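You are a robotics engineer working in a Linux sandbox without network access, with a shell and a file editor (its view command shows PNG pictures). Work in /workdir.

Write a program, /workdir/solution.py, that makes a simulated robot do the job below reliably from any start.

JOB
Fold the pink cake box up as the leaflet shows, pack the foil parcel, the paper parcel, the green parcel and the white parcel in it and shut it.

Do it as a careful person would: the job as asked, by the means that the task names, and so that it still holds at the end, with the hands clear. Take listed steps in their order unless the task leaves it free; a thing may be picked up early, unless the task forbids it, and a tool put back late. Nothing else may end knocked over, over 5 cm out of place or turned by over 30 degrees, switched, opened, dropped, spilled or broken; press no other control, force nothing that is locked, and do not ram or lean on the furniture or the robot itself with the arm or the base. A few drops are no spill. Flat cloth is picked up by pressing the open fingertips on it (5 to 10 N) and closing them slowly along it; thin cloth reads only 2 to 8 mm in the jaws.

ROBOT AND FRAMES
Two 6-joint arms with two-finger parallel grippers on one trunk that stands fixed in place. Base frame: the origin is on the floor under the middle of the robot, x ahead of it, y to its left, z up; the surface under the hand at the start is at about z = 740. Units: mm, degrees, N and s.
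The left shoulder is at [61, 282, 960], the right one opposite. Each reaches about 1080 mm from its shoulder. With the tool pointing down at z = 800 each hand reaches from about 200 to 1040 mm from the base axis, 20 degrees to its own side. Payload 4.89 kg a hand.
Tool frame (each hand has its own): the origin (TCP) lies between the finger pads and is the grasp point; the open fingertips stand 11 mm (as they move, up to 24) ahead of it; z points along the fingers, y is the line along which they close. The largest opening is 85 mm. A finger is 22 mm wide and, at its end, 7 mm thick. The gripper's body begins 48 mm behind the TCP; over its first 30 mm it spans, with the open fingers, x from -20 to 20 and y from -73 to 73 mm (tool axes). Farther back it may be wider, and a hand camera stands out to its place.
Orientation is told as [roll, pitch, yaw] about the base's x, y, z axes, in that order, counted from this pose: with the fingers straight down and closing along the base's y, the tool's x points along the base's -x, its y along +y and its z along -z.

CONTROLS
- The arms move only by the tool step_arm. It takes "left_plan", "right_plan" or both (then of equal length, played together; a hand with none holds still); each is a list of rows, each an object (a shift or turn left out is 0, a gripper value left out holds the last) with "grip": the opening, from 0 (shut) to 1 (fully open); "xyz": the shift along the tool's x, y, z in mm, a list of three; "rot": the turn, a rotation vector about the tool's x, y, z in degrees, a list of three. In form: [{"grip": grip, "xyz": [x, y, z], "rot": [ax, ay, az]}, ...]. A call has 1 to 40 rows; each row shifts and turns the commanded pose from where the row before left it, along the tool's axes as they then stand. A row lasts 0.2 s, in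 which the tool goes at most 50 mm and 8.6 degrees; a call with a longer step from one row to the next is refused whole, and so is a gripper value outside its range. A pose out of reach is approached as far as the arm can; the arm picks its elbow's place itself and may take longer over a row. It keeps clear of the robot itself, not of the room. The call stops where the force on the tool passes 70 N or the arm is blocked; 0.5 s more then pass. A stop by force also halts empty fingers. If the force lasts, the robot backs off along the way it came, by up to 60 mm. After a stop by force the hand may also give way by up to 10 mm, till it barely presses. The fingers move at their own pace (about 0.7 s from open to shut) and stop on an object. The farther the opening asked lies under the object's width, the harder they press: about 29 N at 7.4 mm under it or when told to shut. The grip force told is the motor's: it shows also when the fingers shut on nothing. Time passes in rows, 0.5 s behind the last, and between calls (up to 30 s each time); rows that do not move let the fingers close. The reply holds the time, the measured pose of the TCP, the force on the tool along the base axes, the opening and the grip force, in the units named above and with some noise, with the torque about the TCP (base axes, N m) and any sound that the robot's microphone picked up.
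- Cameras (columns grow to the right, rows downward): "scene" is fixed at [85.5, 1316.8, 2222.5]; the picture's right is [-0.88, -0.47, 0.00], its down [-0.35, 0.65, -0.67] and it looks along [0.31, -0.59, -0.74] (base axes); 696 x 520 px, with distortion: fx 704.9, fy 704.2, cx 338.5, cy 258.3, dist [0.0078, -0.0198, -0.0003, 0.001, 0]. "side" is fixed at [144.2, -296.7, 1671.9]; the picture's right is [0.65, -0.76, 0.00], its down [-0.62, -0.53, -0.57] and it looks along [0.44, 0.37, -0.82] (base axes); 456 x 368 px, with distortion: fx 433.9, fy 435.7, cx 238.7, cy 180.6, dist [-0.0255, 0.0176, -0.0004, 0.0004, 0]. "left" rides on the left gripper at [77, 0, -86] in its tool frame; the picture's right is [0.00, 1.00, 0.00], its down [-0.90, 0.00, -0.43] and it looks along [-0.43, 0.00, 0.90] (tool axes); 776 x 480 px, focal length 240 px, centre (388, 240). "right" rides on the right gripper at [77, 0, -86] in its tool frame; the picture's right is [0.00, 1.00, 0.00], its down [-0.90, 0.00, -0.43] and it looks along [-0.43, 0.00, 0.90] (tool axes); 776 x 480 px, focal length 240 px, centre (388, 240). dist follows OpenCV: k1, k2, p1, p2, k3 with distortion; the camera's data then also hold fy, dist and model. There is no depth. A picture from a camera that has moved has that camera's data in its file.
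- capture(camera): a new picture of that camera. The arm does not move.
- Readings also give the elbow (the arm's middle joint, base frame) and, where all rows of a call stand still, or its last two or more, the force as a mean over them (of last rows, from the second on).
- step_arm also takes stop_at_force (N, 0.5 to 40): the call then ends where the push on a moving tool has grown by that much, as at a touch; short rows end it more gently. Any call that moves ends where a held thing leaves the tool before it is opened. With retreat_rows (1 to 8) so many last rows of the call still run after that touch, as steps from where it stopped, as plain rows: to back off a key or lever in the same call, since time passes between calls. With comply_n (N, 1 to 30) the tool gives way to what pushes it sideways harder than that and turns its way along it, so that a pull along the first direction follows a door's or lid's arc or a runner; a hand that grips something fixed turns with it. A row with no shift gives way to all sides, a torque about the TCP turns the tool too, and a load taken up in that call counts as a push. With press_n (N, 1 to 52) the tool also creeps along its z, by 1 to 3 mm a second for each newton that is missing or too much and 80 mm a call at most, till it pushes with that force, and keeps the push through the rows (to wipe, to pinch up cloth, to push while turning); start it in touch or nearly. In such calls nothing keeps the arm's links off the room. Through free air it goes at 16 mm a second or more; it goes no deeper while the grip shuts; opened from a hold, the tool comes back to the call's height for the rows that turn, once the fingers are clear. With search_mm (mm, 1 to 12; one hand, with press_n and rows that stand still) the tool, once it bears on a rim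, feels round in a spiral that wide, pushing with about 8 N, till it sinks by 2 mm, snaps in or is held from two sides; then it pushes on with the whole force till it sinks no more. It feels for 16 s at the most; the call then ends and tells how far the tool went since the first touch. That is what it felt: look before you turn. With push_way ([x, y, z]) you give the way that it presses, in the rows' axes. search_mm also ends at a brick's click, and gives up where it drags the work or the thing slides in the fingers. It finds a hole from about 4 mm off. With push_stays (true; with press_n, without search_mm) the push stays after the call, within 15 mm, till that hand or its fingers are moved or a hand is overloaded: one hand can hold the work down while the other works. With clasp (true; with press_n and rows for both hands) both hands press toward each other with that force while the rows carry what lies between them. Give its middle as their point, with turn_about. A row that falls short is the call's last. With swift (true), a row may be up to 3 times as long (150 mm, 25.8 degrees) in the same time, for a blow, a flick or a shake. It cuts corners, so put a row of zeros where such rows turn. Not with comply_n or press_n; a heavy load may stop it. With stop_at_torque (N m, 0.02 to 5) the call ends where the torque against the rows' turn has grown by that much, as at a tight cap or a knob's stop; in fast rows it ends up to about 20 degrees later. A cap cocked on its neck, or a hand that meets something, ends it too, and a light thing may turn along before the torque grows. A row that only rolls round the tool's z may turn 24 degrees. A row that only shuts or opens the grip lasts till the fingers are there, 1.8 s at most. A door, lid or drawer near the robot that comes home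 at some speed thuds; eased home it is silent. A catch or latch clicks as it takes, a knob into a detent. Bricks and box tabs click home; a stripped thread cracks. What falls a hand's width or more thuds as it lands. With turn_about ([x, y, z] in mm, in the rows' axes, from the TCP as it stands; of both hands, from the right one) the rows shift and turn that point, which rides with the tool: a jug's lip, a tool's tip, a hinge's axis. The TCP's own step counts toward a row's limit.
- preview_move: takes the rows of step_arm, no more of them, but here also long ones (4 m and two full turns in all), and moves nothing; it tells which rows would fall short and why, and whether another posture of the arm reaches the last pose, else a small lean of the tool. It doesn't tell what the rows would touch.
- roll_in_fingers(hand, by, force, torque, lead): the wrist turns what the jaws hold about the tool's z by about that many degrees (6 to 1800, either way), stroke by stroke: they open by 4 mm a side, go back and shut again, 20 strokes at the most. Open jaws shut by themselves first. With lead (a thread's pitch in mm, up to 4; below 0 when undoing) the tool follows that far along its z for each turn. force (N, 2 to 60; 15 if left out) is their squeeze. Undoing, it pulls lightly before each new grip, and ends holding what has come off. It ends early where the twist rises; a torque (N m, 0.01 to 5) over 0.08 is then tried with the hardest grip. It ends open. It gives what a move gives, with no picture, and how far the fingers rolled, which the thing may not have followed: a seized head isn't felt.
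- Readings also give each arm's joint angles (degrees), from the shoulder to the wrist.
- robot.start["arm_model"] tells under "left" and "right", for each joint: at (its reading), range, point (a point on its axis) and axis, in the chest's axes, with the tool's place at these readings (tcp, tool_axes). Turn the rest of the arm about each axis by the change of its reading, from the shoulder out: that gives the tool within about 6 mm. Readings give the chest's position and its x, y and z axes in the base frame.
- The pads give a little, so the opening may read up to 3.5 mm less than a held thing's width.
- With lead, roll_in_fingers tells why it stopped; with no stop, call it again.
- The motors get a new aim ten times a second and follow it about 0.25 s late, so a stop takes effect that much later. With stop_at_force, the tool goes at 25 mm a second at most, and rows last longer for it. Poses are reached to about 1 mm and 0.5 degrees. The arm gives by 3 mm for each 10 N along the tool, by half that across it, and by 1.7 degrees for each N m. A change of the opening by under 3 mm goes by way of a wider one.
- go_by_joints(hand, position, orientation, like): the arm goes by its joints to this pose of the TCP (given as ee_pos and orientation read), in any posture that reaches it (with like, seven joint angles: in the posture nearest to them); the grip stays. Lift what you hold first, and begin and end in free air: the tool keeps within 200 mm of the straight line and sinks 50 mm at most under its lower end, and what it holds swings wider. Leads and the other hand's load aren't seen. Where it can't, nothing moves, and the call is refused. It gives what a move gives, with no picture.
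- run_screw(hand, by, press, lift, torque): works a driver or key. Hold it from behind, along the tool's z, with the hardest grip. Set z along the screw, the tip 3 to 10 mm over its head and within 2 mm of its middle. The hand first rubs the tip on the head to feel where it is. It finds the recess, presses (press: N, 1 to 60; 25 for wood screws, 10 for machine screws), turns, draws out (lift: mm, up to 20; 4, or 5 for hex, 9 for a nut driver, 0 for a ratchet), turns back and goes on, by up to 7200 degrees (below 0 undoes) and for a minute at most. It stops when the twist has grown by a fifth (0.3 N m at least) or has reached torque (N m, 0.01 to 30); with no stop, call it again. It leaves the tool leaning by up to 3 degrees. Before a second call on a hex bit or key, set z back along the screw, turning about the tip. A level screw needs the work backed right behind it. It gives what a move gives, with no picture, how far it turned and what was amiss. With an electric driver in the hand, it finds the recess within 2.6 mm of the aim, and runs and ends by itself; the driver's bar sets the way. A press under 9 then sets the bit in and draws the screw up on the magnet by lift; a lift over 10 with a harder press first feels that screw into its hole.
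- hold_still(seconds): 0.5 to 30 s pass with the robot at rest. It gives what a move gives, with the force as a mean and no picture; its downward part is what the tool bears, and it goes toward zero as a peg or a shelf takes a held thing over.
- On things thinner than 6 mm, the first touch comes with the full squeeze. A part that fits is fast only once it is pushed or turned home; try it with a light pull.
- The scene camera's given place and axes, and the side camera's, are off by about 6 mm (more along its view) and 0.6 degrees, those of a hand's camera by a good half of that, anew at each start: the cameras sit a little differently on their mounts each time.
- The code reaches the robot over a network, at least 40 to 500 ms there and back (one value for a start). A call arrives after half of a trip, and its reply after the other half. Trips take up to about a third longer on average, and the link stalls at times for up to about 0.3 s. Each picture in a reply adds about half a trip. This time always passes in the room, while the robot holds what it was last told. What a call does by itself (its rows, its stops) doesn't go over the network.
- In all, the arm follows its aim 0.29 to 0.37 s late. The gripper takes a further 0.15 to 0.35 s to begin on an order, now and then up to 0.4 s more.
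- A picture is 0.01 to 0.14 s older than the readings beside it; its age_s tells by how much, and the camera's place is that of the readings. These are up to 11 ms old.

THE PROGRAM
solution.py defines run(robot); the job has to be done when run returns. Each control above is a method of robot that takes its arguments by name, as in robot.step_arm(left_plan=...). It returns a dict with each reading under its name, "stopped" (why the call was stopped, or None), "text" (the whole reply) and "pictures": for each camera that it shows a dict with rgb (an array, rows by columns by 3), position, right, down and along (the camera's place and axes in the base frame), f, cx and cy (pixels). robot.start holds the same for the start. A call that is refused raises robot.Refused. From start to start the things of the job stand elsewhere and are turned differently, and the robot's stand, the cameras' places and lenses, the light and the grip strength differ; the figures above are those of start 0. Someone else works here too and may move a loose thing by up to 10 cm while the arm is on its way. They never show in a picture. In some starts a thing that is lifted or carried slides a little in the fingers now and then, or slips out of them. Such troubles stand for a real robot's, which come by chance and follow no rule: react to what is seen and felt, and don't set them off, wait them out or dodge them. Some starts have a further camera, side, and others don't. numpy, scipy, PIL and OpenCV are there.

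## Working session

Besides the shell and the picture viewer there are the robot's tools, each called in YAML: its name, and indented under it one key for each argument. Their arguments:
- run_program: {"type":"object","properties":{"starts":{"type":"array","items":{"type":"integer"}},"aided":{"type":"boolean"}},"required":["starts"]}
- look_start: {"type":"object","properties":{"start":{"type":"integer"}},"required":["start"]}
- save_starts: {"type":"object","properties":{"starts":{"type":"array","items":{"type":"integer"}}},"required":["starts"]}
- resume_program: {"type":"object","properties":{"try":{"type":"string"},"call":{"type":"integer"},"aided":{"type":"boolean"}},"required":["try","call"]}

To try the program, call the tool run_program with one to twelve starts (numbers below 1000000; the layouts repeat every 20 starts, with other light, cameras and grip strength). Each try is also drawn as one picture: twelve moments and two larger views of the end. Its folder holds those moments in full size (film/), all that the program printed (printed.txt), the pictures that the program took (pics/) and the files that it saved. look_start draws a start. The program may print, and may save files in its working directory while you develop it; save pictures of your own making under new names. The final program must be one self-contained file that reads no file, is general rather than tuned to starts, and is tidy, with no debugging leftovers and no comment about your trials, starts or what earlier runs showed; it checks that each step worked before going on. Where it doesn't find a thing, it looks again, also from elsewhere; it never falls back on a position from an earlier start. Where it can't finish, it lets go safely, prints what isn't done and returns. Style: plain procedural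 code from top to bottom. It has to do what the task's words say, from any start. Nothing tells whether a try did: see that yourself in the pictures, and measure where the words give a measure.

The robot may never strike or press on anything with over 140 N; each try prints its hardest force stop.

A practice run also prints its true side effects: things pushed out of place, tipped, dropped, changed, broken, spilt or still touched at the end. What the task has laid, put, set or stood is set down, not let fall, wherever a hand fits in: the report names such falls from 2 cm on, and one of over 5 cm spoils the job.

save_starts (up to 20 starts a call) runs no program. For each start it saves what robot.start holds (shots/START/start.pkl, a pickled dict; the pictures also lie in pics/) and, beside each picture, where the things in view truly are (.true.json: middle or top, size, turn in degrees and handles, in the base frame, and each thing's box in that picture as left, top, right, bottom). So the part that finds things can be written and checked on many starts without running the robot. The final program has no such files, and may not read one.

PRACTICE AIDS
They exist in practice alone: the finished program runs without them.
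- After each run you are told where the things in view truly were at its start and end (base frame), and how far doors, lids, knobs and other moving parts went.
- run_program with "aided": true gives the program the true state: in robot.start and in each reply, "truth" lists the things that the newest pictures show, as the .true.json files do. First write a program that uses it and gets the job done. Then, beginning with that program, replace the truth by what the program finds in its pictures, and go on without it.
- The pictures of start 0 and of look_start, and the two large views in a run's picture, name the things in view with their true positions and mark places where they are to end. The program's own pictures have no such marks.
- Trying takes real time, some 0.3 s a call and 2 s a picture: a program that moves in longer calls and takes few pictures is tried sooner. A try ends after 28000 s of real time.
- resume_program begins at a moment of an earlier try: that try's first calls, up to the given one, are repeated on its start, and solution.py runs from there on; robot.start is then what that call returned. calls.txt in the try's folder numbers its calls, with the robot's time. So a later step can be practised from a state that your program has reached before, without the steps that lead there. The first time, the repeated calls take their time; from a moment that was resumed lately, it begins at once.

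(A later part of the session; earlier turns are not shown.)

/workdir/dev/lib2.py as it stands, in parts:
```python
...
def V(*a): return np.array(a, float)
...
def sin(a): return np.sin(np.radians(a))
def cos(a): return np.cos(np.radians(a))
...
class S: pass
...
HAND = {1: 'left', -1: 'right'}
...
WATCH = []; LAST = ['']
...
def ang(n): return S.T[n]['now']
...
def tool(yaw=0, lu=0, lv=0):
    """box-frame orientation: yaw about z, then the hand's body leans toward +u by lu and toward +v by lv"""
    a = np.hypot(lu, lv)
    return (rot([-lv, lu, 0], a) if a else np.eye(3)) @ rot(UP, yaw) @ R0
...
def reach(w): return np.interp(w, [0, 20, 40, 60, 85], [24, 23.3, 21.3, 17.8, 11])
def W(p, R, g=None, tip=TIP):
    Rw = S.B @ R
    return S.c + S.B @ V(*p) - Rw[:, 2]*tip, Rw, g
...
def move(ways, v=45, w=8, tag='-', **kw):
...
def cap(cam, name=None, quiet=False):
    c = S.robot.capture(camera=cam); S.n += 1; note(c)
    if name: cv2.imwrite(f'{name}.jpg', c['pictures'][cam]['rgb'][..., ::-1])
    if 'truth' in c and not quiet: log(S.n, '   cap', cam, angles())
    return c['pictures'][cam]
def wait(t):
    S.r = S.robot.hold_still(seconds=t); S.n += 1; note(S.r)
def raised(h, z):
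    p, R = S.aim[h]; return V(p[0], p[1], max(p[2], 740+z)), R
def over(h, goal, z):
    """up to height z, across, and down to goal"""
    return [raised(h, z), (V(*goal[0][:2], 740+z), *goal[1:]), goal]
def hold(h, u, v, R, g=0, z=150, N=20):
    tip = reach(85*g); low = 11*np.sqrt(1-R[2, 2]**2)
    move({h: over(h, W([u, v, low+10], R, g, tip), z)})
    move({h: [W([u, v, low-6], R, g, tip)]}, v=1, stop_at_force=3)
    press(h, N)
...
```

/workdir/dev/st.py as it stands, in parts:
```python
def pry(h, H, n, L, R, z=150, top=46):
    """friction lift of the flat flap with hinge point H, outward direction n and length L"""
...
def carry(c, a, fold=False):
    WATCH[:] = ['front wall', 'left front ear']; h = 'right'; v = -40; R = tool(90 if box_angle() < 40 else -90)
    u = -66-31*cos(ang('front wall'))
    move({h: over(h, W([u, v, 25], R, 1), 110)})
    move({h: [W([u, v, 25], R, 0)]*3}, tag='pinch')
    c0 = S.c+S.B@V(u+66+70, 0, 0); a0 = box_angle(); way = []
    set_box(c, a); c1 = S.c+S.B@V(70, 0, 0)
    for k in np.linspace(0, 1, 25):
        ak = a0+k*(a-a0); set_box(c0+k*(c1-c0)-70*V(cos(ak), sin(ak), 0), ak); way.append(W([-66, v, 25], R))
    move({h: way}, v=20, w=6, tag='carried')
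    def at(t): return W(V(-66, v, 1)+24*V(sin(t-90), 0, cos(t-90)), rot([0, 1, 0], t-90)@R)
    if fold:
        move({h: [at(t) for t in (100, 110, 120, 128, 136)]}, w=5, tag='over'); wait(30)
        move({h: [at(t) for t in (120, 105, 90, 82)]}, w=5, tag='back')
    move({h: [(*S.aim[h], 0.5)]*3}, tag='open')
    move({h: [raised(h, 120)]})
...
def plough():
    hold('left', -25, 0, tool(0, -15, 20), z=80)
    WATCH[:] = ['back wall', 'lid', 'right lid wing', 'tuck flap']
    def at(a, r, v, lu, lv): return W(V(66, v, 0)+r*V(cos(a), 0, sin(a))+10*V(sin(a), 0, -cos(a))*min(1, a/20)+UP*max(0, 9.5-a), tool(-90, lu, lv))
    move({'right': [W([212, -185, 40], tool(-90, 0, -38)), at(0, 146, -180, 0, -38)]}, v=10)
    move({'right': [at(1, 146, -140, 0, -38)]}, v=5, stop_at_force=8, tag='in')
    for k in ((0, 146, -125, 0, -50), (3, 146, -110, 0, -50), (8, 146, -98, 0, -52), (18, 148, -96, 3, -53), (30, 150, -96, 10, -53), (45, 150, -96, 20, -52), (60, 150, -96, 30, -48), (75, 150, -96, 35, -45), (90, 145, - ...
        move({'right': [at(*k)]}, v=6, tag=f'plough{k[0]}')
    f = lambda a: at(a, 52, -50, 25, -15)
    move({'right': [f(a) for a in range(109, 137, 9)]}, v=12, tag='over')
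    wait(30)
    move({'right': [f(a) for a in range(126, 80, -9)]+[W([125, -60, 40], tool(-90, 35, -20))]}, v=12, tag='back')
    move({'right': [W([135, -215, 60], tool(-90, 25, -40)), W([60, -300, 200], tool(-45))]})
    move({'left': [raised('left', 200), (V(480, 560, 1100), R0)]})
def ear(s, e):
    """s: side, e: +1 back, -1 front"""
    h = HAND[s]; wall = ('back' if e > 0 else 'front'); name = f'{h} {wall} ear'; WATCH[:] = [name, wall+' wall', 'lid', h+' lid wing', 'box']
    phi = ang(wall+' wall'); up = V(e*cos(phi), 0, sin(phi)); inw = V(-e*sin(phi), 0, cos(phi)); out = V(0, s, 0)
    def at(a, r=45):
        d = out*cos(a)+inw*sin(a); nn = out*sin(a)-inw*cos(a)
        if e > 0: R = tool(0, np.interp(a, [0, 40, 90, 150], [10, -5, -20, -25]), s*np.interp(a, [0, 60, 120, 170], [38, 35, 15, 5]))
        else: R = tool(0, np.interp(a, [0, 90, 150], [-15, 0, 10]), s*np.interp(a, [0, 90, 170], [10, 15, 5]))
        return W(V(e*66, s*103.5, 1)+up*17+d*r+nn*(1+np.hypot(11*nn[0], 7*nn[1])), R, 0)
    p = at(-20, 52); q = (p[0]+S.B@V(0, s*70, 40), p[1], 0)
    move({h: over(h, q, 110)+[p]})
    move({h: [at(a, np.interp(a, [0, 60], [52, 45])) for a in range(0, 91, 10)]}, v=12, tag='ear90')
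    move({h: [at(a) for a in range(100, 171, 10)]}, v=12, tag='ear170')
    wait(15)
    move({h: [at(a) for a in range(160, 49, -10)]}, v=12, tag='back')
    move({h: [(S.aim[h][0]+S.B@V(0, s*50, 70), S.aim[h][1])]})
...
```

```bash
cd /workdir && ./L
```

```text
/workdir/runs/021_start18/
34 cap scene BW=-0 LBE=0 LLW=0 LID=0 RBE=0 RIW=-0 RLW=25 RWT=-0 TF=0 box481,243,741 -20 t0
 located [481.2 242.7] -20.2 2
37 hold l:[-25 0 5] F[-1.7 -0.6 19.1] box481,243,741 -20 t0
39 in r:[211 -140 11] F[-0.3 0.3 1.1] BW=-0 LID=-0 RLW=36
40 plough0 r:[212 -125 10] F[-0.1 -0.5 -0.9] BW=1 LID=0 RLW=40 TF=0
41 plough3 r:[212 -111 13] F[-1.1 -1.6 -0.1] BW=4 LID=2 RLW=44 TF=0 box481,244,741 -20 t0
42 plough8 r:[213 -98 18] F[1.2 -1.5 -0.8] BW=9 LID=4 RLW=45 TF=0 box482,244,741 -19 t0
43 plough18 r:[210 -96 37] F[-0.4 -0.8 -1.5] BW=16 LID=7 RLW=46 TF=0
44 plough30 r:[202 -96 66] F[0.3 -0.8 -1. ] BW=26 LID=8 RLW=45 TF=0
45 plough45 r:[181 -97 99] F[0. -0.6 -1.6] BW=40 LID=8 RLW=38 TF=0
46 plough60 r:[150 -97 125] F[0.8 -1.2 -0.9] BW=55 LID=8 RLW=29 TF=0
47 plough75 r:[115 -97 143] F[1.3 -0.8 -0.8] BW=69 LID=8 RLW=28 TF=0
48 plough90 r:[78 -92 146] F[0.5 -1. -0.3] BW=84 LID=7 RLW=26 TF=0
49 plough92 r:[75 -60 60] F[1.3 -0.5 -0.1] BW=90 LID=3 RLW=26
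50 plough100 r:[68 -50 54] F[1.5 -0.6 0.9] BW=96 LID=2 RLW=26
51 over r:[39 -51 45] F[6.6 0.2 0.2] BW=126 LID=-14 RLW=26 box481,244,741 -20 t0
53 back r:[127 -60 41] F[-0. -0.8 -1.1] BW=69 LID=-3 RLW=25 TF=0 box480,244,741 -20 t0
56 cap scene BW=67 LID=-3 RBE=0 RFE=-0 RIW=-0 RLW=25 ROW=0 RWT=-0 TF=0 box480,244,741 -20 t0
58 pinch r:[-70 -41 25] F[-0.9 0.2 0.3] w2.1 FW=90 LFE=-0 box478,244,741 -20 t0
59 carried r:[-66 -42 25] F[-0.2 0.9 0.7] w2.1 FW=89 LFE=-0 box510,279,741 0 t0
60 open r:[-66 -42 28] F[-0.2 -0.5 -0.4] w42.8 FW=81 LFE=-0 box510,280,741 0 t0
62 cap scene BW=62 FW=81 LFE=-0 LID=-4 RBE=0 RFE=-0 RIW=-0 RLW=25 ROW=0 RWT=-0 box510,280,741 0 t0
65 hold r:[1 -206 5] F[-2.5 0. 19.6] FW=81 box510,279,741 0 t0
67 ear90 l:[-27 111 19] F[-0.4 0.8 0.6] LFE=93
68 ear170 l:[-52 61 15] F[0.3 1. 0.8] LFE=172 FW=74
70 back l:[-42 139 17] F[-0.4 -0.7 -0.4] LFE=103
73 ear90 l:[34 110 30] F[0.1 -0.3 0.5] LBE=91
74 ear170 l:[56 59 17] F[-0.4 0. 0. ] LBE=169 BW=60
76 back l:[48 139 23] F[-0.6 -0.3 0.9] LBE=101
80 hold l:[0 203 5] F[-3.2 -3.4 18.8] LBE=101
82 ear90 r:[-28 -113 21] F[-1. -0.9 -0.3] RFE=92 FW=86
83 ear170 r:[-52 -62 13] F[1.3 -1. 0.7] RFE=172 FW=71
85 back r:[-44 -141 17] F[0.3 -0.1 0.7] RFE=104 box510,280,741 0 t0
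88 ear90 r:[35 -111 28] F[0.6 -1. 0.4] RBE=92 RLW=25
89 ear170 r:[58 -61 16] F[-0.4 -0.2 0.5] RBE=171 BW=59
91 back r:[49 -139 20] F[-0.5 -0.2 -0.8] RBE=103 RLW=25
93 cap scene LBE=101 LFE=103 LIW=0 LOW=-0 LWT=-0 RBE=103 RIW=0 RLW=25 ROW=0 RWT=-0 box510,280,741 0 t0
```

```bash
cd /workdir
python3 - <<'E'
s=open('dev/st.py').read()
s+='''def side(s):
    h = HAND[s]; o = HAND[-s]; WATCH[:] = [h+' outer wall', h+' wall top', h+' inner wall', h+' front ear', h+' back ear', 'front wall', 'back wall']
    if S.holder: move({S.holder[0]: [raised(S.holder[0], 150)]})
    move({h: over(h, W([-8, s*260, 120], tool(-90*s), 0), 150)})
    hold(o, -8, -s*45, tool(90*s, 0, -s*18), z=150, N=28)
    pry(h, (-8, s*172), (0, s), 65.5, tool(-90*s), z=100)
    move({h: [W([-8, s*119, 50], tool(-90*s))]}, v=6, tag='up')
    wait(5)
    move({h: [W([-8, s*200, 50], tool(-90*s)), W([-8, s*260, 110], tool(-90*s))]}, v=15, tag='ease')
    cap(h)
def roll(s):
    h = HAND[s]; WATCH[:] = [h+' outer wall', h+' wall top', h+' inner wall', h+' front ear', h+' back ear', 'front wall', 'back wall']
    def at(t, d=0, z=0, r=46):
        lean = (180-t)/2; w = 2*r*sin(lean)+7*cos(lean)
        p = V(0, s*(103.3+d), 63+z)+(r*cos(lean)-3.5*sin(lean))*V(0, -s*sin(lean), -cos(lean))
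        return W(p, tool(0, 0, s*lean), min(w/85, 1), reach(w))
    move({h: [at(90, 160, 50), at(90, 150, 25)]})
    move({h: [at(90, 70, 35), at(90, 35, 35), at(90, 10, 20), at(90, 0, 0)]}, v=8, tag='straddle')
    for t in range(100, 181, 10):
        move({h: [at(t)]}, v=3, w=2.5, tag=f'roll{t}')
    move({h: [(*at(180)[:2], 0)]*3}, tag='squeeze')
    move({h: [(*at(180)[:2], 0.4)]*3}, tag='open')
    move({h: [raised(h, 150)]}, tag='clear')
'''
open('dev/st.py','w').write(s)
E
./B 93 "locate(); side(-1); roll(-1); side(1); roll(1); locate()"; BOX=510,280,0 python3 dev/mock.py 18
```

```text
mock ok
```

resume_program:
  try: "021_start18"
  call: 93
  aided: true

```text
start 18: the program ran to its end; ended at 522 s after 57 calls; force stops 0; side effects: cake box is still touched; picture: runs/022_start18/film.png
truly, at the start (base frame, mm): pink cake box middle [545.0, 197.0, 741.0], turned 0.0 degrees; foil parcel middle [434.0, -179.0, 754.0], turned -87.0 degrees; pink cake box inside top [545.0, 201.0, 742.0], turned 0.0 degrees; paper parcel middle [496.0, -174.0, 754.0], turned -88.0 degrees; green parcel middle [558.0, -169.0, 754.0], turned -89.0 degrees; white parcel middle [620.0, -164.0, 754.0], turned -90.0 degrees; pink cake box right outer wall middle [683.0, 196.0, 741.0], turned to 0.0 degrees (shut 90.0, open 0.0); pink cake box right wall top middle [718.0, 196.0, 741.0], turned to 0.0 degrees (shut 90.0, open 0.0); pink cake box right back ear middle [679.0, 292.0, 741.0], turned to 0.0 degrees (shut 90.0, open 0.0); pink cake box right inner wall middle [751.0, 196.0, 741.0], turned to 0.0 degrees (shut 90.0, open 0.0); pink cake box right front ear middle [678.0, 99.0, 741.0], turned to -0.0 degrees (shut 90.0, open 0.0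); serving tray middle [527.0, -172.0, 745.0], turned -88.0 degrees; pink cake box back wall middle [546.0, 295.0, 741.0], turned to -0.0 degrees (shut 90.0, open 0.0); pink cake box front wall middle [545.0, 99.0, 741.0], turned to 0.0 degrees (shut 90.0, open 0.0); pink cake box right lid wing middle [668.0, 393.0, 741.0], turned to 0.0 degrees (shut 90.0, open 0.0); pink cake box lid middle [546.0, 391.0, 741.0], turned to 0.0 degrees (shut 90.0, open 0.0)
truly, at the end (base frame, mm): pink cake box middle [513.0, 282.0, 741.0], turned -90.0 degrees; foil parcel middle [434.0, -179.0, 754.0], turned -87.0 degrees; pink cake box inside top [517.0, 282.0, 742.0], turned -90.0 degrees; paper parcel middle [496.0, -174.0, 754.0], turned -88.0 degrees; green parcel middle [558.0, -169.0, 754.0], turned -89.0 degrees; white parcel middle [620.0, -164.0, 754.0], turned -90.0 degrees; pink cake box right front ear middle [464.0, 184.0, 779.0], turned to 101.4 degrees (shut 90.0, open 0.0); pink cake box right back ear middle [569.0, 185.0, 782.0], turned to 102.7 degrees (shut 90.0, open 0.0); pink cake box front wall middle [436.0, 282.0, 771.0], turned to 71.0 degrees (shut 90.0, open 0.0); pink cake box right outer wall middle [512.0, 144.0, 741.0], turned to 0.0 degrees (shut 90.0, open 0.0); pink cake box back wall middle [595.0, 282.0, 769.0], turned to 59.3 degrees (shut 90.0, open 0.0); pink cake box left front ear middle [465.0, 383.0, 779.0], turned to 94.6 degrees (shut 90.0, open 0.0); pink cake box right inner wall middle [512.0, 111.0, 773.0], turned to 93.3 degrees (shut 90.0, open 0.0); pink cake box left back ear middle [569.0, 380.0, 782.0], turned to 100.7 degrees (shut 90.0, open 0.0); pink cake box left inner wall middle [513.0, 453.0, 773.0], turned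 to 92.5 degrees (shut 90.0, open 0.0); pink cake box left lid wing middle [650.0, 404.0, 851.0], turned to 0.1 degrees (shut 90.0, open 0.0)
truly, parts that move: pink cake box right outer wall turns from 90 (shut) to 0 (open) degrees: 0 at the start, -0.1 to 0.3 on the way, 0 at the end; pink cake box right wall top turns from 90 (shut) to 0 (open) degrees: 0 at the start, -0.6 to 16.9 on the way, 4.1 at the end; pink cake box right back ear turns from 90 (shut) to 0 (open) degrees: 0 at the start, 0 to 170.8 on the way, 102.7 at the end; pink cake box right inner wall turns from 90 (shut) to 0 (open) degrees: 0 at the start, 0 to 156.1 on the way, 93.3 at the end; pink cake box right front ear turns from 90 (shut) to 0 (open) degrees: -0 at the start, -0 to 172 on the way, 101.4 at the end; pink cake box back wall turns from 90 (shut) to 0 (open) degrees: -0 at the start, -0.1 to 126.6 on the way, 59.3 at the end; pink cake box front wall turns from 90 (shut) to 0 (open) degrees: 0 at the start, 0 to 89.9 on the way, 71 at the end; pink cake box right lid wing turns from 90 (shut) to 0 (open) degrees: 0 at the start, 0 to 46.3 on the way, 25.2 at the end
```

```bash
cd /workdir && ./L
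```

```text
/workdir/runs/022_start18/
94 cap scene LBE=101 LFE=103 LIW=0 LOW=-0 LWT=-0 RBE=103 RIW=0 RLW=25 ROW=0 RWT=-0 box510,280,741 0 t0
 located [510.5 280. ] -0.2 4
98 hold l:[-7 46 5] F[-5.2 -0.5 26.8] RIW=0 RFE=104 RBE=103 FW=70 BW=59 box510,280,741 0 t0
101 edge r:[-8 -248 1] F[0.2 -0.6 0. ] ROW=0 RWT=-0 RIW=0 FW=70 BW=59 box511,280,741 0 t0
103 pried r:[-7 -223 50] F[0.2 -6.9 6.9] ROW=-0 RWT=10 RIW=41 RFE=104 FW=70 BW=59 box511,282,741 0 t0
104 up r:[-9 -117 48] F[0.3 0.1 0.1] ROW=0 RWT=0 RIW=62 RFE=104 RBE=103 FW=70 BW=59
106 ease r:[-7 -258 108] F[-0.6 0.1 -0.2] RWT=-1 RIW=52 RFE=104 FW=70 BW=59 box511,281,741 0 t0
107 cap right BW=59 FW=70 LBE=101 LFE=103 LIW=0 LOW=0 LWT=-0 RFE=104 RIW=52 RWT=-1 box511,281,741 0 t0
109 straddle r:[1 -80 40] F[-0.7 -0.4 1.6] w70.2 ROW=0 RWT=17 RIW=156 RFE=103 RBE=103 FW=70 BW=59 box512,281,741 0 t0
110 roll100 r:[0 -80 36] F[0. -0.7 1.1] w65.2 ROW=-0 RWT=16 RIW=156 RFE=103 RBE=103 FW=70 BW=59
111 roll110 r:[0 -81 32] F[-0. 0.6 0.6] w58.3 ROW=-0 RWT=15 RIW=156 RFE=103 RBE=103 FW=70 BW=59
112 roll120 r:[1 -82 29] F[0.5 0.4 0.3] w51.5 ROW=-0 RWT=12 RIW=156 RFE=103 RBE=103 FW=70 BW=59
113 roll130 r:[1 -84 25] F[-0.3 -0.1 0.8] w45.1 ROW=-0 RWT=12 RIW=156 RFE=103 RBE=103 FW=70 BW=59
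114 roll140 r:[1 -87 22] F[0.6 0. -0.2] w38.2 ROW=0 RWT=10 RIW=156 RFE=103 RBE=103 FW=70 BW=59
115 roll150 r:[1 -90 20] F[-0.2 -0. 0.4] w30.0 ROW=-0 RWT=9 RIW=156 RFE=103 RBE=103 FW=70 BW=59
116 roll160 r:[0 -93 18] F[-0.5 -0.1 0.5] w23.3 ROW=-0 RWT=9 RIW=156 RFE=103 RBE=103 FW=70 BW=59
117 roll170 r:[1 -97 16] F[0.2 0.9 1.2] w15.1 ROW=-0 RWT=9 RIW=155 RFE=103 RBE=103 FW=71 BW=59
118 roll180 r:[2 -102 17] F[4.7 -0.1 1.4] w5.9 ROW=0 RWT=9 RIW=153 RFE=95 RBE=103 FW=71 BW=59
119 squeeze r:[2 -102 16] F[3.2 0.6 1.5] ROW=0 RWT=4 RIW=93 RFE=92 RBE=103 FW=72 BW=59
120 open r:[1 -102 17] F[-0.3 -0.4 0.3] w34.1 ROW=0 RWT=4 RIW=93 RFE=102 RBE=103 FW=71 BW=59 box511,281,741 0 t0
121 clear r:[1 -103 127] F[0.2 -0.4 0.8] w34.1 RIW=93 RFE=102 RBE=103 FW=71 BW=59
126 hold r:[-7 -43 5] F[-5.6 -5.8 27.6] LWT=-0 LIW=0 LFE=103 FW=71 BW=59
129 edge l:[-8 249 0] F[0.9 1.5 0.9] LOW=0 LWT=-0 LIW=0 FW=71 BW=59 box512,281,741 0 t0
131 pried l:[-8 226 50] F[-0.8 6.9 6.4] LOW=-0 LWT=11 LIW=40 FW=71 BW=59
132 up l:[-7 116 48] F[-0.1 -0.1 0.4] LOW=0 LWT=0 LIW=62 LFE=103 LBE=101 FW=71 BW=59
134 ease l:[-9 257 106] F[0.1 0.1 1.5] LWT=-0 LIW=53 LFE=103 FW=71 BW=59
135 cap left BW=59 FW=71 LFE=103 LIW=53 LWT=-0 RBE=103 RFE=101 RIW=93 ROW=0 RWT=4 box512,281,741 0 t0
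137 straddle l:[0 78 41] F[0.5 0.3 1. ] w70.1 LOW=0 LWT=17 LIW=156 LFE=103 LBE=101 FW=71 BW=59
138 roll100 l:[0 79 37] F[0.5 -1.5 1.4] w64.3 LOW=-0 LWT=15 LIW=156 LFE=103 LBE=101 FW=71 BW=59 box512,282,741 0 t0
139 roll110 l:[0 79 33] F[-1. -2.7 1.1] w59.0 LOW=-0 LWT=14 LIW=156 LFE=103 LBE=101 FW=71 BW=59
140 roll120 l:[0 80 29] F[-1.4 -2.5 1. ] w52.3 LOW=-0 LWT=12 LIW=156 LFE=103 LBE=101 FW=71 BW=59
141 roll130 l:[0 82 26] F[-0.4 -3.3 1.5] w45.3 LOW=-0 LWT=10 LIW=156 LFE=103 LBE=101 FW=71 BW=59
142 roll140 l:[0 85 23] F[0.1 -3. 1.7] w37.9 LOW=-0 LWT=8 LIW=153 LFE=103 LBE=101 FW=71 BW=59 box513,282,741 0 t0
143 roll150 l:[0 88 19] F[0.4 -1.4 0.9] w30.6 LOW=-0 LWT=5 LIW=126 LFE=103 LBE=101 FW=71 BW=59
144 roll160 l:[0 92 17] F[0.6 0.2 0.9] w23.0 LOW=0 LWT=4 LIW=94 LFE=103 LBE=101 FW=71 BW=59
145 roll170 l:[0 96 15] F[0.7 0. -0.6] w14.5 LOW=0 LWT=4 LIW=92 LFE=103 LBE=101 FW=71 BW=59
146 roll180 l:[-1 99 15] F[0.2 -0.1 0.5] w8.0 LOW=0 LWT=4 LIW=92 LFE=98 LBE=101 FW=71 BW=59
147 squeeze l:[0 101 15] F[-0.5 0.6 -0.1] w2.0 LOW=0 LWT=4 LIW=92 LFE=94 LBE=101 FW=71 BW=59
148 open l:[0 101 17] F[-0.6 0.6 -0.1] w33.9 LOW=0 LWT=4 LIW=92 LFE=95 LBE=101 FW=71 BW=59
149 clear l:[-1 100 125] F[0.1 0. -0.1] w33.9 LIW=92 LFE=95 LBE=101 FW=71 BW=59
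150 cap scene BW=59 FW=71 LBE=101 LFE=95 LIW=92 RBE=103 RFE=101 RIW=93 ROW=0 RWT=4 box513,282,741 0 t0
```

```bash
cd /workdir && python3 - <<'E'
s=open('dev/st.py').read()
a=s.index("    move({h: [W([-8, s*119, 50]"); b=s.index("def roll(s)")
s=s[:a]+'''def ramp(s):
    h = HAND[s]; WATCH[:] = [h+' outer wall', h+' wall top', h+' inner wall', h+' front ear', h+' back ear']
    def at(d, z, lean): return W([-8, s*d, z], tool(-90*s, 0, s*lean))
    move({h: [at(270, 45, 0)]}, v=6)
    move({h: [at(262, 40, 38), at(255, 9.5, 38)]}, v=10)
    move({h: [at(215, 10, 38)]}, v=5, stop_at_force=8, tag='in')
    for k in ((200, 10, 50), (185, 11, 50), (170, 14, 50), (152, 25, 48), (135, 40, 40), (122, 48, 30), (116, 50, 25)):
        move({h: [at(*k)]}, v=6, tag='ramp')
    wait(10)
    move({h: [at(150, 35, 35), at(215, 40, 40), at(260, 90, 40)]}, v=15, tag='ease')
'''+s[b:]
s=s.replace("move({h: [at(90, 70, 35), at(90, 35, 35), at(90, 10, 20), at(90, 0, 0)]}, v=8, tag='straddle')","for k in ((90, 90, 28), (90, 50, 38), (90, 25, 33), (90, 8, 18), (90, 0, 0)): move({h: [at(*k)]}, v=8, tag='straddle')")
open('dev/st.py','w').write(s)
E
./B 103 "locate(); ramp(-1); roll(-1); side(1); ramp(1); roll(1); locate()"; BOX=510,280,0 python3 dev/mock.py 18
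```

```text
call 6 {'right low': (3, 'cam')}
call 7 {'right low': (3, 'cam')}
call 8 {'right low': (5, 'cam')}
call 32 {'gap': (28, 'cam', 'w3')}
call 33 {'gap': (28, 'cam', 'w3')}
call 46 {'left low': (3, 'cam')}
call 47 {'left low': (3, 'cam')}
call 48 {'left low': (5, 'cam')}
mock ok
```

resume_program:
  try: "022_start18"
  call: 103
  aided: true

```text
start 18: the program ran to its end; ended at 579 s after 73 calls; force stops 1, the hardest at 70 N; side effects: cake box is still touched; picture: runs/023_start18/film.png
truly, at the start (base frame, mm): pink cake box middle [545.0, 197.0, 741.0], turned 0.0 degrees; foil parcel middle [434.0, -179.0, 754.0], turned -87.0 degrees; pink cake box inside top [545.0, 201.0, 742.0], turned 0.0 degrees; paper parcel middle [496.0, -174.0, 754.0], turned -88.0 degrees; green parcel middle [558.0, -169.0, 754.0], turned -89.0 degrees; white parcel middle [620.0, -164.0, 754.0], turned -90.0 degrees; pink cake box right outer wall middle [683.0, 196.0, 741.0], turned to 0.0 degrees (shut 90.0, open 0.0); pink cake box right wall top middle [718.0, 196.0, 741.0], turned to 0.0 degrees (shut 90.0, open 0.0); pink cake box right back ear middle [679.0, 292.0, 741.0], turned to 0.0 degrees (shut 90.0, open 0.0); pink cake box right inner wall middle [751.0, 196.0, 741.0], turned to 0.0 degrees (shut 90.0, open 0.0); pink cake box right front ear middle [678.0, 99.0, 741.0], turned to -0.0 degrees (shut 90.0, open 0.0); serving tray middle [527.0, -172.0, 745.0], turned -88.0 degrees; pink cake box back wall middle [546.0, 295.0, 741.0], turned to -0.0 degrees (shut 90.0, open 0.0); pink cake box front wall middle [545.0, 99.0, 741.0], turned to 0.0 degrees (shut 90.0, open 0.0); pink cake box right lid wing middle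 [668.0, 393.0, 741.0], turned to 0.0 degrees (shut 90.0, open 0.0); pink cake box lid middle [546.0, 391.0, 741.0], turned to 0.0 degrees (shut 90.0, open 0.0)
truly, at the end (base frame, mm): pink cake box middle [514.0, 281.0, 741.0], turned -90.0 degrees; foil parcel middle [434.0, -179.0, 754.0], turned -87.0 degrees; pink cake box inside top [518.0, 281.0, 742.0], turned -90.0 degrees; paper parcel middle [496.0, -174.0, 754.0], turned -88.0 degrees; green parcel middle [558.0, -169.0, 754.0], turned -89.0 degrees; white parcel middle [620.0, -164.0, 754.0], turned -90.0 degrees; pink cake box right front ear middle [460.0, 185.0, 781.0], turned to 103.4 degrees (shut 90.0, open 0.0); pink cake box right outer wall middle [514.0, 158.0, 768.0], turned to 57.3 degrees (shut 90.0, open 0.0); pink cake box front wall middle [434.0, 281.0, 769.0], turned to 63.0 degrees (shut 90.0, open 0.0); pink cake box right inner wall middle [514.0, 163.0, 820.0], turned to 72.5 degrees (shut 90.0, open 0.0); pink cake box left wall top middle [514.0, 392.0, 803.0], turned to 144.5 degrees (shut 90.0, open 0.0); pink cake box right back ear middle [580.0, 184.0, 783.0], turned to 102.8 degrees (shut 90.0, open 0.0); pink cake box right wall top middle [514.0, 140.0, 797.0], turned to 9.4 degrees (shut 90.0, open 0.0); pink cake box back wall middle [602.0, 281.0, 764.0], turned to 46.5 degrees (shut 90.0, open 0.0); pink cake box left outer wall middle [514.0, 390.0, 773.0], turned to 84.0 degrees (shut 90.0, open 0.0); pink cake box left inner wall middle [514.0, 377.0, 773.0], turned to 16.0 degrees (shut 90.0, open 0.0)
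truly, parts that move: pink cake box right outer wall turns from 90 (shut) to 0 (open) degrees: 0 at the start, -0.1 to 110.5 on the way, 57.3 at the end; pink cake box right wall top turns from 90 (shut) to 0 (open) degrees: 0 at the start, -0.5 to 19.2 on the way, 9.4 at the end; pink cake box right back ear turns from 90 (shut) to 0 (open) degrees: 0 at the start, 0 to 148 on the way, 102.8 at the end; pink cake box right inner wall turns from 90 (shut) to 0 (open) degrees: 0 at the start, 0 to 138.3 on the way, 72.5 at the end; pink cake box right front ear turns from 90 (shut) to 0 (open) degrees: -0 at the start, -0 to 161.3 on the way, 103.4 at the end; pink cake box back wall turns from 90 (shut) to 0 (open) degrees: -0 at the start, -0 to 67.4 on the way, 46.5 at the end; pink cake box front wall turns from 90 (shut) to 0 (open) degrees: 0 at the start, 0 to 81.1 on the way, 63 at the end; pink cake box right lid wing turns from 90 (shut) to 0 (open) degrees: 0 at the start, 0 to 25.3 on the way, 25.1 at the end
```

```bash
cd /workdir && ./L
```

```text
/workdir/runs/023_start18/
104 cap scene BW=59 FW=70 LBE=101 LFE=103 LOW=0 LWT=-0 RFE=104 RIW=42 ROW=-0 RWT=10 box511,282,741 0 t0
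 located [511.2 281.7] -0.1 6
107 in r:[-9 -213 9] F[0.7 -0.6 0.2] ROW=6 RWT=4 RIW=24 RFE=104 box511,282,741 0 t0
108 ramp r:[-9 -201 10] F[-0.2 -8.1 0.6] ROW=1 RWT=8 RIW=31 RFE=104
109 ramp r:[-9 -183 9] F[-0.1 -0.5 0.7] ROW=12 RWT=6 RIW=27 RFE=103
110 ramp r:[-8 -169 12] F[0.5 -1.4 -0.7] ROW=22 RWT=3 RIW=20 RFE=103 RBE=103 box512,282,741 0 t0
111 ramp r:[-8 -151 24] F[-0.1 -1.2 0.2] ROW=41 RWT=1 RIW=17 RFE=103 RBE=103
112 ramp r:[-9 -133 39] F[0.3 -0.9 -0.1] ROW=67 RWT=1 RIW=17 RFE=103 RBE=103
113 ramp r:[-8 -120 47] F[0. -1.7 -0.2] ROW=85 RWT=1 RIW=17 RFE=103 RBE=103
114 ramp r:[-8 -114 50] F[0.4 -0.8 0.4] ROW=92 RWT=1 RIW=17 RFE=103 RBE=103
116 ease r:[-8 -259 88] F[-0.6 -0.2 0.3] RWT=1 RIW=17 RFE=103
118 straddle r:[0 -170 68] F[0.5 -0.9 -0.1] w70.3 ROW=65 RWT=1 RIW=18 RFE=103 RBE=103 FW=70 BW=59
119 straddle r:[0 -131 79] F[0.2 0.6 0.5] w70.3 ROW=85 RWT=2 RIW=19 RFE=103 RBE=103 FW=70 BW=59
120 straddle r:[0 -106 73] F[0.5 -0.3 -0.3] w70.3 ROW=97 RWT=4 RIW=23 RFE=109 RBE=104 FW=70 BW=59
121 straddle r:[0 -89 60] F[-0.5 -0. 0.9] w70.9 ROW=103 RWT=10 RIW=35 RFE=125 RBE=118 FW=70 BW=59
122 straddle r:[-1 -81 44] F[0.8 2.3 6.4] w72.4 ROW=107 RWT=14 RIW=53 RFE=136 RBE=131 FW=72 BW=62
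123 roll100 r:[-1 -79 43] F[-1.1 7.3 12.1] w68.4 ROW=110 RWT=11 RIW=60 RFE=145 RBE=138 FW=75 BW=64
124 roll110 r:[0 -79 44] F[-0.9 10.4 19.6] w64.3 ROW=110 RWT=9 RIW=64 RFE=149 RBE=141 FW=76 BW=65 box512,281,741 0 t0
125 roll120 r:[0 -78 46] F[-2.9 14.7 27. ] w60.1 ROW=110 RWT=8 RIW=67 RFE=152 RBE=143 FW=78 BW=66
126 roll130 r:[0 -80 47] F[-2.6 13.9 32.7] w61.6 ROW=110 RWT=8 RIW=69 RFE=154 RBE=145 FW=79 BW=67
127 roll140 r:[0 -83 48] F[-5.1 11.5 37.5] w64.6 ROW=110 RWT=8 RIW=70 RFE=157 RBE=146 FW=80 BW=67
128 roll150 r:[0 -86 49] F[-4.5 8. 40.8] w68.9 ROW=110 RWT=8 RIW=71 RFE=158 RBE=147 FW=80 BW=67
129 roll160 r:[0 -89 52] F[-7.6 4.5 45.1] w71.8 ROW=110 RWT=8 RIW=72 RFE=160 RBE=148 FW=81 BW=67
130 roll170 r:[0 -91 51] F[-5.1 12.1 38.9] ROW=110 RWT=8 RIW=72 RFE=159 RBE=147 FW=80 BW=67
131 roll180 r:[0 -91 54] F[-6.6 16.4 44. ] ROW=110 RWT=8 RIW=73 RFE=160 RBE=148 FW=81 BW=67
132 squeeze r:[1 -91 54] F[-5. 18.3 43.1] ROW=108 RWT=8 RIW=76 RFE=161 RBE=148 FW=81 BW=67 box512,280,741 0 t0
133 open r:[0 -102 19] F[0.5 -1. 0.6] w34.5 ROW=79 RWT=19 RIW=138 RFE=153 RBE=148 FW=63 BW=48 box513,280,741 0 t0
134 clear r:[0 -102 128] F[-0.8 0.6 0.2] w34.5 ROW=65 RWT=10 RIW=73 RFE=104 FW=65 BW=48
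138 hold r:[-8 -42 4] F[-5.8 -5. 27.6] LWT=-0 LIW=0 LFE=103 FW=65 BW=49 box512,280,741 0 t0
141 edge l:[-8 247 0] F[1.2 1.6 1.7] LOW=0 LWT=-0 LIW=0 FW=65 BW=49
143 pried l:[-7 223 50] F[-0.4 6.2 5.9] LOW=-0 LWT=11 LIW=41 FW=65 BW=49
146 in l:[-8 213 8] F[0.3 0.6 -0.2] LOW=5 LWT=4 LIW=23
147 ramp l:[-8 199 8] F[-1.9 2.2 4.3] LOW=1 LWT=8 LIW=31
148 ramp l:[-9 183 8] F[-1.1 1.5 1.7] LOW=11 LWT=6 LIW=27
149 ramp l:[-9 167 11] F[0.5 0.8 -0.4] LOW=22 LWT=4 LIW=20 LFE=103 box513,280,741 0 t0
150 ramp l:[-9 150 21] F[-0.2 0.2 -0.8] LOW=39 LWT=2 LIW=17 LFE=103
151 ramp l:[-9 133 37] F[-0. 1.5 -0.3] LOW=66 LWT=1 LIW=17 LFE=103 LBE=101
152 ramp l:[-8 120 45] F[0.5 1.8 -1.1] LOW=85 LWT=1 LIW=17 LFE=103 LBE=101
153 ramp l:[-9 114 48] F[0.8 0.9 -0.6] LOW=91 LWT=1 LIW=17 LFE=103 LBE=101
155 ease l:[-8 258 86] F[-0.1 -0.2 0.3] LWT=1 LIW=17 LFE=103 box513,281,741 0 t0
157 straddle l:[0 170 67] F[0.1 -0.4 0.1] w69.9 LOW=64 LWT=1 LIW=17 LFE=103 FW=66
158 straddle l:[-1 131 79] F[1.2 0.1 -0.7] w69.4 LOW=84 LWT=2 LIW=18 LFE=103 LBE=101 FW=66
159 straddle l:[-1 105 74] F[-0. 0.5 0.7] w70.2 LOW=97 LWT=4 LIW=22 LFE=107 LBE=103 FW=66
160 straddle l:[-1 88 58] F[-0.6 -0.5 1.6] w70.4 LOW=106 LWT=8 LIW=32 LFE=128 LBE=120 FW=67
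161 straddle l:[0 80 42] F[1.1 -1.4 4.3] w70.8 LOW=113 LWT=14 LIW=45 LFE=146 LBE=136 FW=71
162 roll100 l:[-1 79 39] F[-2.3 -4.9 8.8] w68.0 LOW=115 LWT=15 LIW=56 LFE=152 LBE=147 FW=71
163 roll110 l:[-1 78 37] F[-1. -13.5 19. ] w64.4 LOW=117 LWT=15 LIW=61 LFE=159 LBE=156 FW=73
164 roll120 l:[-1 77 38] F[-4.1 -19.3 31.5] w61.2 LOW=118 LWT=16 LIW=62 LFE=163 LBE=162 FW=74
165 roll130 l:[-1 81 39] F[-3. -17.9 31.9] w67.0 LOW=118 LWT=17 LIW=62 LFE=164 LBE=164 FW=75 box513,282,741 0 t0
166 roll140 l:[-1 82 29] F[-1.1 -15. 22.7] w45.3 LOW=116 LWT=120 LIW=-4 LFE=172 LBE=172 FW=60
167 roll150 l:[-1 83 30] F[-4.2 -21.7 33.1] w39.1 LOW=115 LWT=148 LIW=-30 LFE=172 LBE=172 FW=50
168 roll160 l:[0 85 32] F[-3.8 -23.9 37.7] w39.8 LOW=115 LWT=151 LIW=-33 LFE=172 LBE=172 FW=49
169 roll170 l:[0 97 26] F[0.5 4.6 -1.3] w19.7 stopped in row 2 (left hand): the force on the tool passed its limit at 70 N (the readings are from after the stop);  LOW=89 LWT=145 LIW=12 LFE=166 LBE=161 FW=60 box514,281,742 0 t0
170 hold r:[-6 -40 5] F[-6.4 -4.9 28.3] LOW=89 LWT=137 LIW=20 LFE=166 LBE=161 FW=61 box514,281,741 0 t0
171 roll170 l:[1 98 25] F[-6.1 0.6 17.6] w18.4 LOW=87 LWT=151 LIW=8 LFE=165 LBE=159 FW=62
172 roll180 l:[1 101 24] F[-1.8 -3.1 15.5] w18.9 LOW=85 LWT=161 LIW=-2 LFE=164 LBE=157 FW=63
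173 squeeze l:[1 101 24] F[-1.6 -2.6 16.3] w18.9 LOW=85 LWT=161 LIW=-2 LFE=164 LBE=157 FW=63
174 open l:[1 101 26] F[0.9 0.3 0.8] w33.6 LOW=85 LWT=144 LIW=16 LFE=164 LBE=157 FW=63
175 clear l:[1 102 131] F[0.2 -0.1 0.8] w33.6 LOW=84 LWT=144 LIW=16 FW=63 BW=46
176 cap scene BW=46 FW=63 LIW=16 LOW=84 LWT=144 RBE=103 RFE=103 RIW=72 ROW=57 RWT=9 box514,281,741 0 t0
```

```bash
cd /workdir
python3 - <<'E'
s=open('dev/st.py').read()
s=s.replace("""    u = -66-31*cos(ang('front wall'))
    move({h: over(h, W([u, v, 25], R, 1), 110)})
    move({h: [W([u, v, 25], R, 0)]*3}, tag='pinch')""","""    u = -66-45*cos(ang('front wall'))
    move({h: over(h, W([u, v, 30], R, 1), 110)})
    move({h: [W([u, v, 30], R, 0)]*3}, tag='pinch')""")
s=s.replace("way.append(W([-66, v, 25], R))","way.append(W([-66, v, 30], R))")
s=s.replace("1)+24*V(sin(t-90)","1)+29*V(sin(t-90)")
s=s.replace("for t in (100, 110, 120, 128, 136)]}, w=5, tag='over'); wait(30)","for t in (100, 110, 120, 130, 140, 149)]}, w=5, tag='over'); wait(20)")
s=s.replace("for t in (120, 105, 90, 82)]","for t in (135, 120, 105, 90)]")
s=s.replace("hold('left', -25, 0, tool(0, -15, 20), z=80)","hold('left', -35, 0, tool(0, -15, 20), z=80, N=25)")
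s=s.replace("""    f = lambda a: at(a, 52, -50, 25, -15)
    move({'right': [f(a) for a in range(109, 137, 9)]}, v=12, tag='over')
    wait(30)
    move({'right': [f(a) for a in range(126, 80, -9)]""","""    f = lambda a: at(a, 52, -50, 25, -15)
    move({'right': [f(a) for a in range(109, 137, 9)]}, v=12, tag='over')
    move({'right': [f(a) for a in (145, 152)]}, v=8, tag='over')
    move({'right': [f(a) for a in (160, 166)]}, v=8, tag='over')
    wait(20)
    move({'right': [f(a) for a in range(153, 80, -9)]""")
s=s.replace("""for a in range(100, 171, 10)]}, v=12, tag='ear170')""","""for a in range(100, 141, 10)]}, v=12, tag='ear140')""").replace("for a in range(160, 49, -10)]}, v=12, tag='back')","for a in range(130, 39, -10)]}, v=12, tag='back')")
s=s.replace("def at(a, r=45):","def at(a, r=50):").replace("+up*17+","+up*12+").replace("np.interp(a, [0, 60], [52, 45])","50").replace("p = at(-20, 52)","p = at(-30, 52)")
open('dev/st.py','w').write(s)
E
head -16 runs/021_start18/calls.txt | tail -6; grep -n "^1[0-5] " runs/019_start18/log.txt | cut -c1-150
./B 13 "locate(); carry((480,240),-20,True); locate(); back_wall(); plough(); locate(); carry((510,280),0); locate(); ears(); locate(); side(-1); ramp(-1); roll(-1); locate()"; python3 dev/mock.py 18
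```

```text
11 40.9 s hold_still
12 44.9 s step_arm
13 48.3 s step_arm
14 48.5 s capture
15 53.4 s step_arm
16 55.9 s step_arm
6:10 up r:[-56 -54  48] F[-2.4 -0.5 -0.1] FW=114
7:12 ease r:[-126  -56   77] F[ 0.4 -0.3  0.1] FW=65
8:14    cap scene BW=0 FW=65 LFE=-0 LOW=0 RBE=0 RFE=0 RIW=-0 ROW=0 RWT=-0 box546,198,741 90 t0
call 97 {'right low': (3, 'cam')}
call 98 {'right low': (3, 'cam')}
call 99 {'right low': (5, 'cam')}
mock ok
```

resume_program:
  try: "019_start18"
  call: 13
  aided: true

```text
start 18: the program ran to its end; ended at 451 s after 122 calls; force stops 0; side effects: cake box is still touched; picture: runs/024_start18/film.png
truly, at the start (base frame, mm): pink cake box middle [545.0, 197.0, 741.0], turned 0.0 degrees; foil parcel middle [434.0, -179.0, 754.0], turned -87.0 degrees; pink cake box inside top [545.0, 201.0, 742.0], turned 0.0 degrees; paper parcel middle [496.0, -174.0, 754.0], turned -88.0 degrees; green parcel middle [558.0, -169.0, 754.0], turned -89.0 degrees; white parcel middle [620.0, -164.0, 754.0], turned -90.0 degrees; pink cake box right outer wall middle [683.0, 196.0, 741.0], turned to 0.0 degrees (shut 90.0, open 0.0); pink cake box right wall top middle [718.0, 196.0, 741.0], turned to 0.0 degrees (shut 90.0, open 0.0); pink cake box right back ear middle [679.0, 292.0, 741.0], turned to 0.0 degrees (shut 90.0, open 0.0); pink cake box right inner wall middle [751.0, 196.0, 741.0], turned to 0.0 degrees (shut 90.0, open 0.0); pink cake box right front ear middle [678.0, 99.0, 741.0], turned to -0.0 degrees (shut 90.0, open 0.0); serving tray middle [527.0, -172.0, 745.0], turned -88.0 degrees; pink cake box back wall middle [546.0, 295.0, 741.0], turned to -0.0 degrees (shut 90.0, open 0.0); pink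 cake box front wall middle [545.0, 99.0, 741.0], turned to 0.0 degrees (shut 90.0, open 0.0); pink cake box right lid wing middle [668.0, 393.0, 741.0], turned to 0.0 degrees (shut 90.0, open 0.0); pink cake box lid middle [546.0, 391.0, 741.0], turned to 0.0 degrees (shut 90.0, open 0.0)
truly, at the end (base frame, mm): pink cake box middle [515.0, 283.0, 741.0], turned -91.0 degrees; foil parcel middle [434.0, -179.0, 754.0], turned -87.0 degrees; pink cake box inside top [519.0, 282.0, 742.0], turned -91.0 degrees; paper parcel middle [496.0, -174.0, 754.0], turned -88.0 degrees; green parcel middle [558.0, -169.0, 754.0], turned -89.0 degrees; white parcel middle [620.0, -164.0, 754.0], turned -90.0 degrees; pink cake box left front ear middle [478.0, 396.0, 774.0], turned to 71.8 degrees (shut 90.0, open 0.0); pink cake box front wall middle [447.0, 284.0, 773.0], turned to 85.6 degrees (shut 90.0, open 0.0); pink cake box right inner wall middle [513.0, 166.0, 810.0], turned to 75.7 degrees (shut 90.0, open 0.0); pink cake box left outer wall middle [518.0, 421.0, 741.0], turned to 0.1 degrees (shut 90.0, open 0.0); pink cake box back wall middle [585.0, 281.0, 773.0], turned to 83.9 degrees (shut 90.0, open 0.0); pink cake box right wall top middle [512.0, 138.0, 795.0], turned to 26.2 degrees (shut 90.0, open 0.0); pink cake box right lid wing middle [621.0, 160.0, 862.0], turned to 23.6 degrees (shut 90.0, open 0.0); pink cake box right front ear middle [474.0, 179.0, 774.0], turned to 88.3 degrees (shut 90.0, open 0.0); pink cake box left back ear middle [604.0, 409.0, 770.0], turned to -33.9 degrees (shut 90.0, open 0.0); pink cake box left wall top middle [519.0, 455.0, 741.0], turned to -0.4 degrees (shut 90.0, open 0.0)
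truly, parts that move: pink cake box right outer wall turns from 90 (shut) to 0 (open) degrees: 0 at the start, -0.2 to 96.4 on the way, 89.6 at the end; pink cake box right wall top turns from 90 (shut) to 0 (open) degrees: 0 at the start, -0.5 to 52.4 on the way, 26.2 at the end; pink cake box right back ear turns from 90 (shut) to 0 (open) degrees: 0 at the start, -61.5 to 0.1 on the way, -34 at the end; pink cake box right inner wall turns from 90 (shut) to 0 (open) degrees: 0 at the start, 0 to 137.4 on the way, 75.7 at the end; pink cake box right front ear turns from 90 (shut) to 0 (open) degrees: -0 at the start, -19.2 to 149.5 on the way, 88.3 at the end; pink cake box back wall turns from 90 (shut) to 0 (open) degrees: -0 at the start, -0.1 to 158.4 on the way, 83.9 at the end; pink cake box front wall turns from 90 (shut) to 0 (open) degrees: 0 at the start, 0 to 148.9 on the way, 85.6 at the end; pink cake box right lid wing turns from 90 (shut) to 0 (open) degrees: 0 at the start, 0 to 53.1 on the way, 23.6 at the end
```

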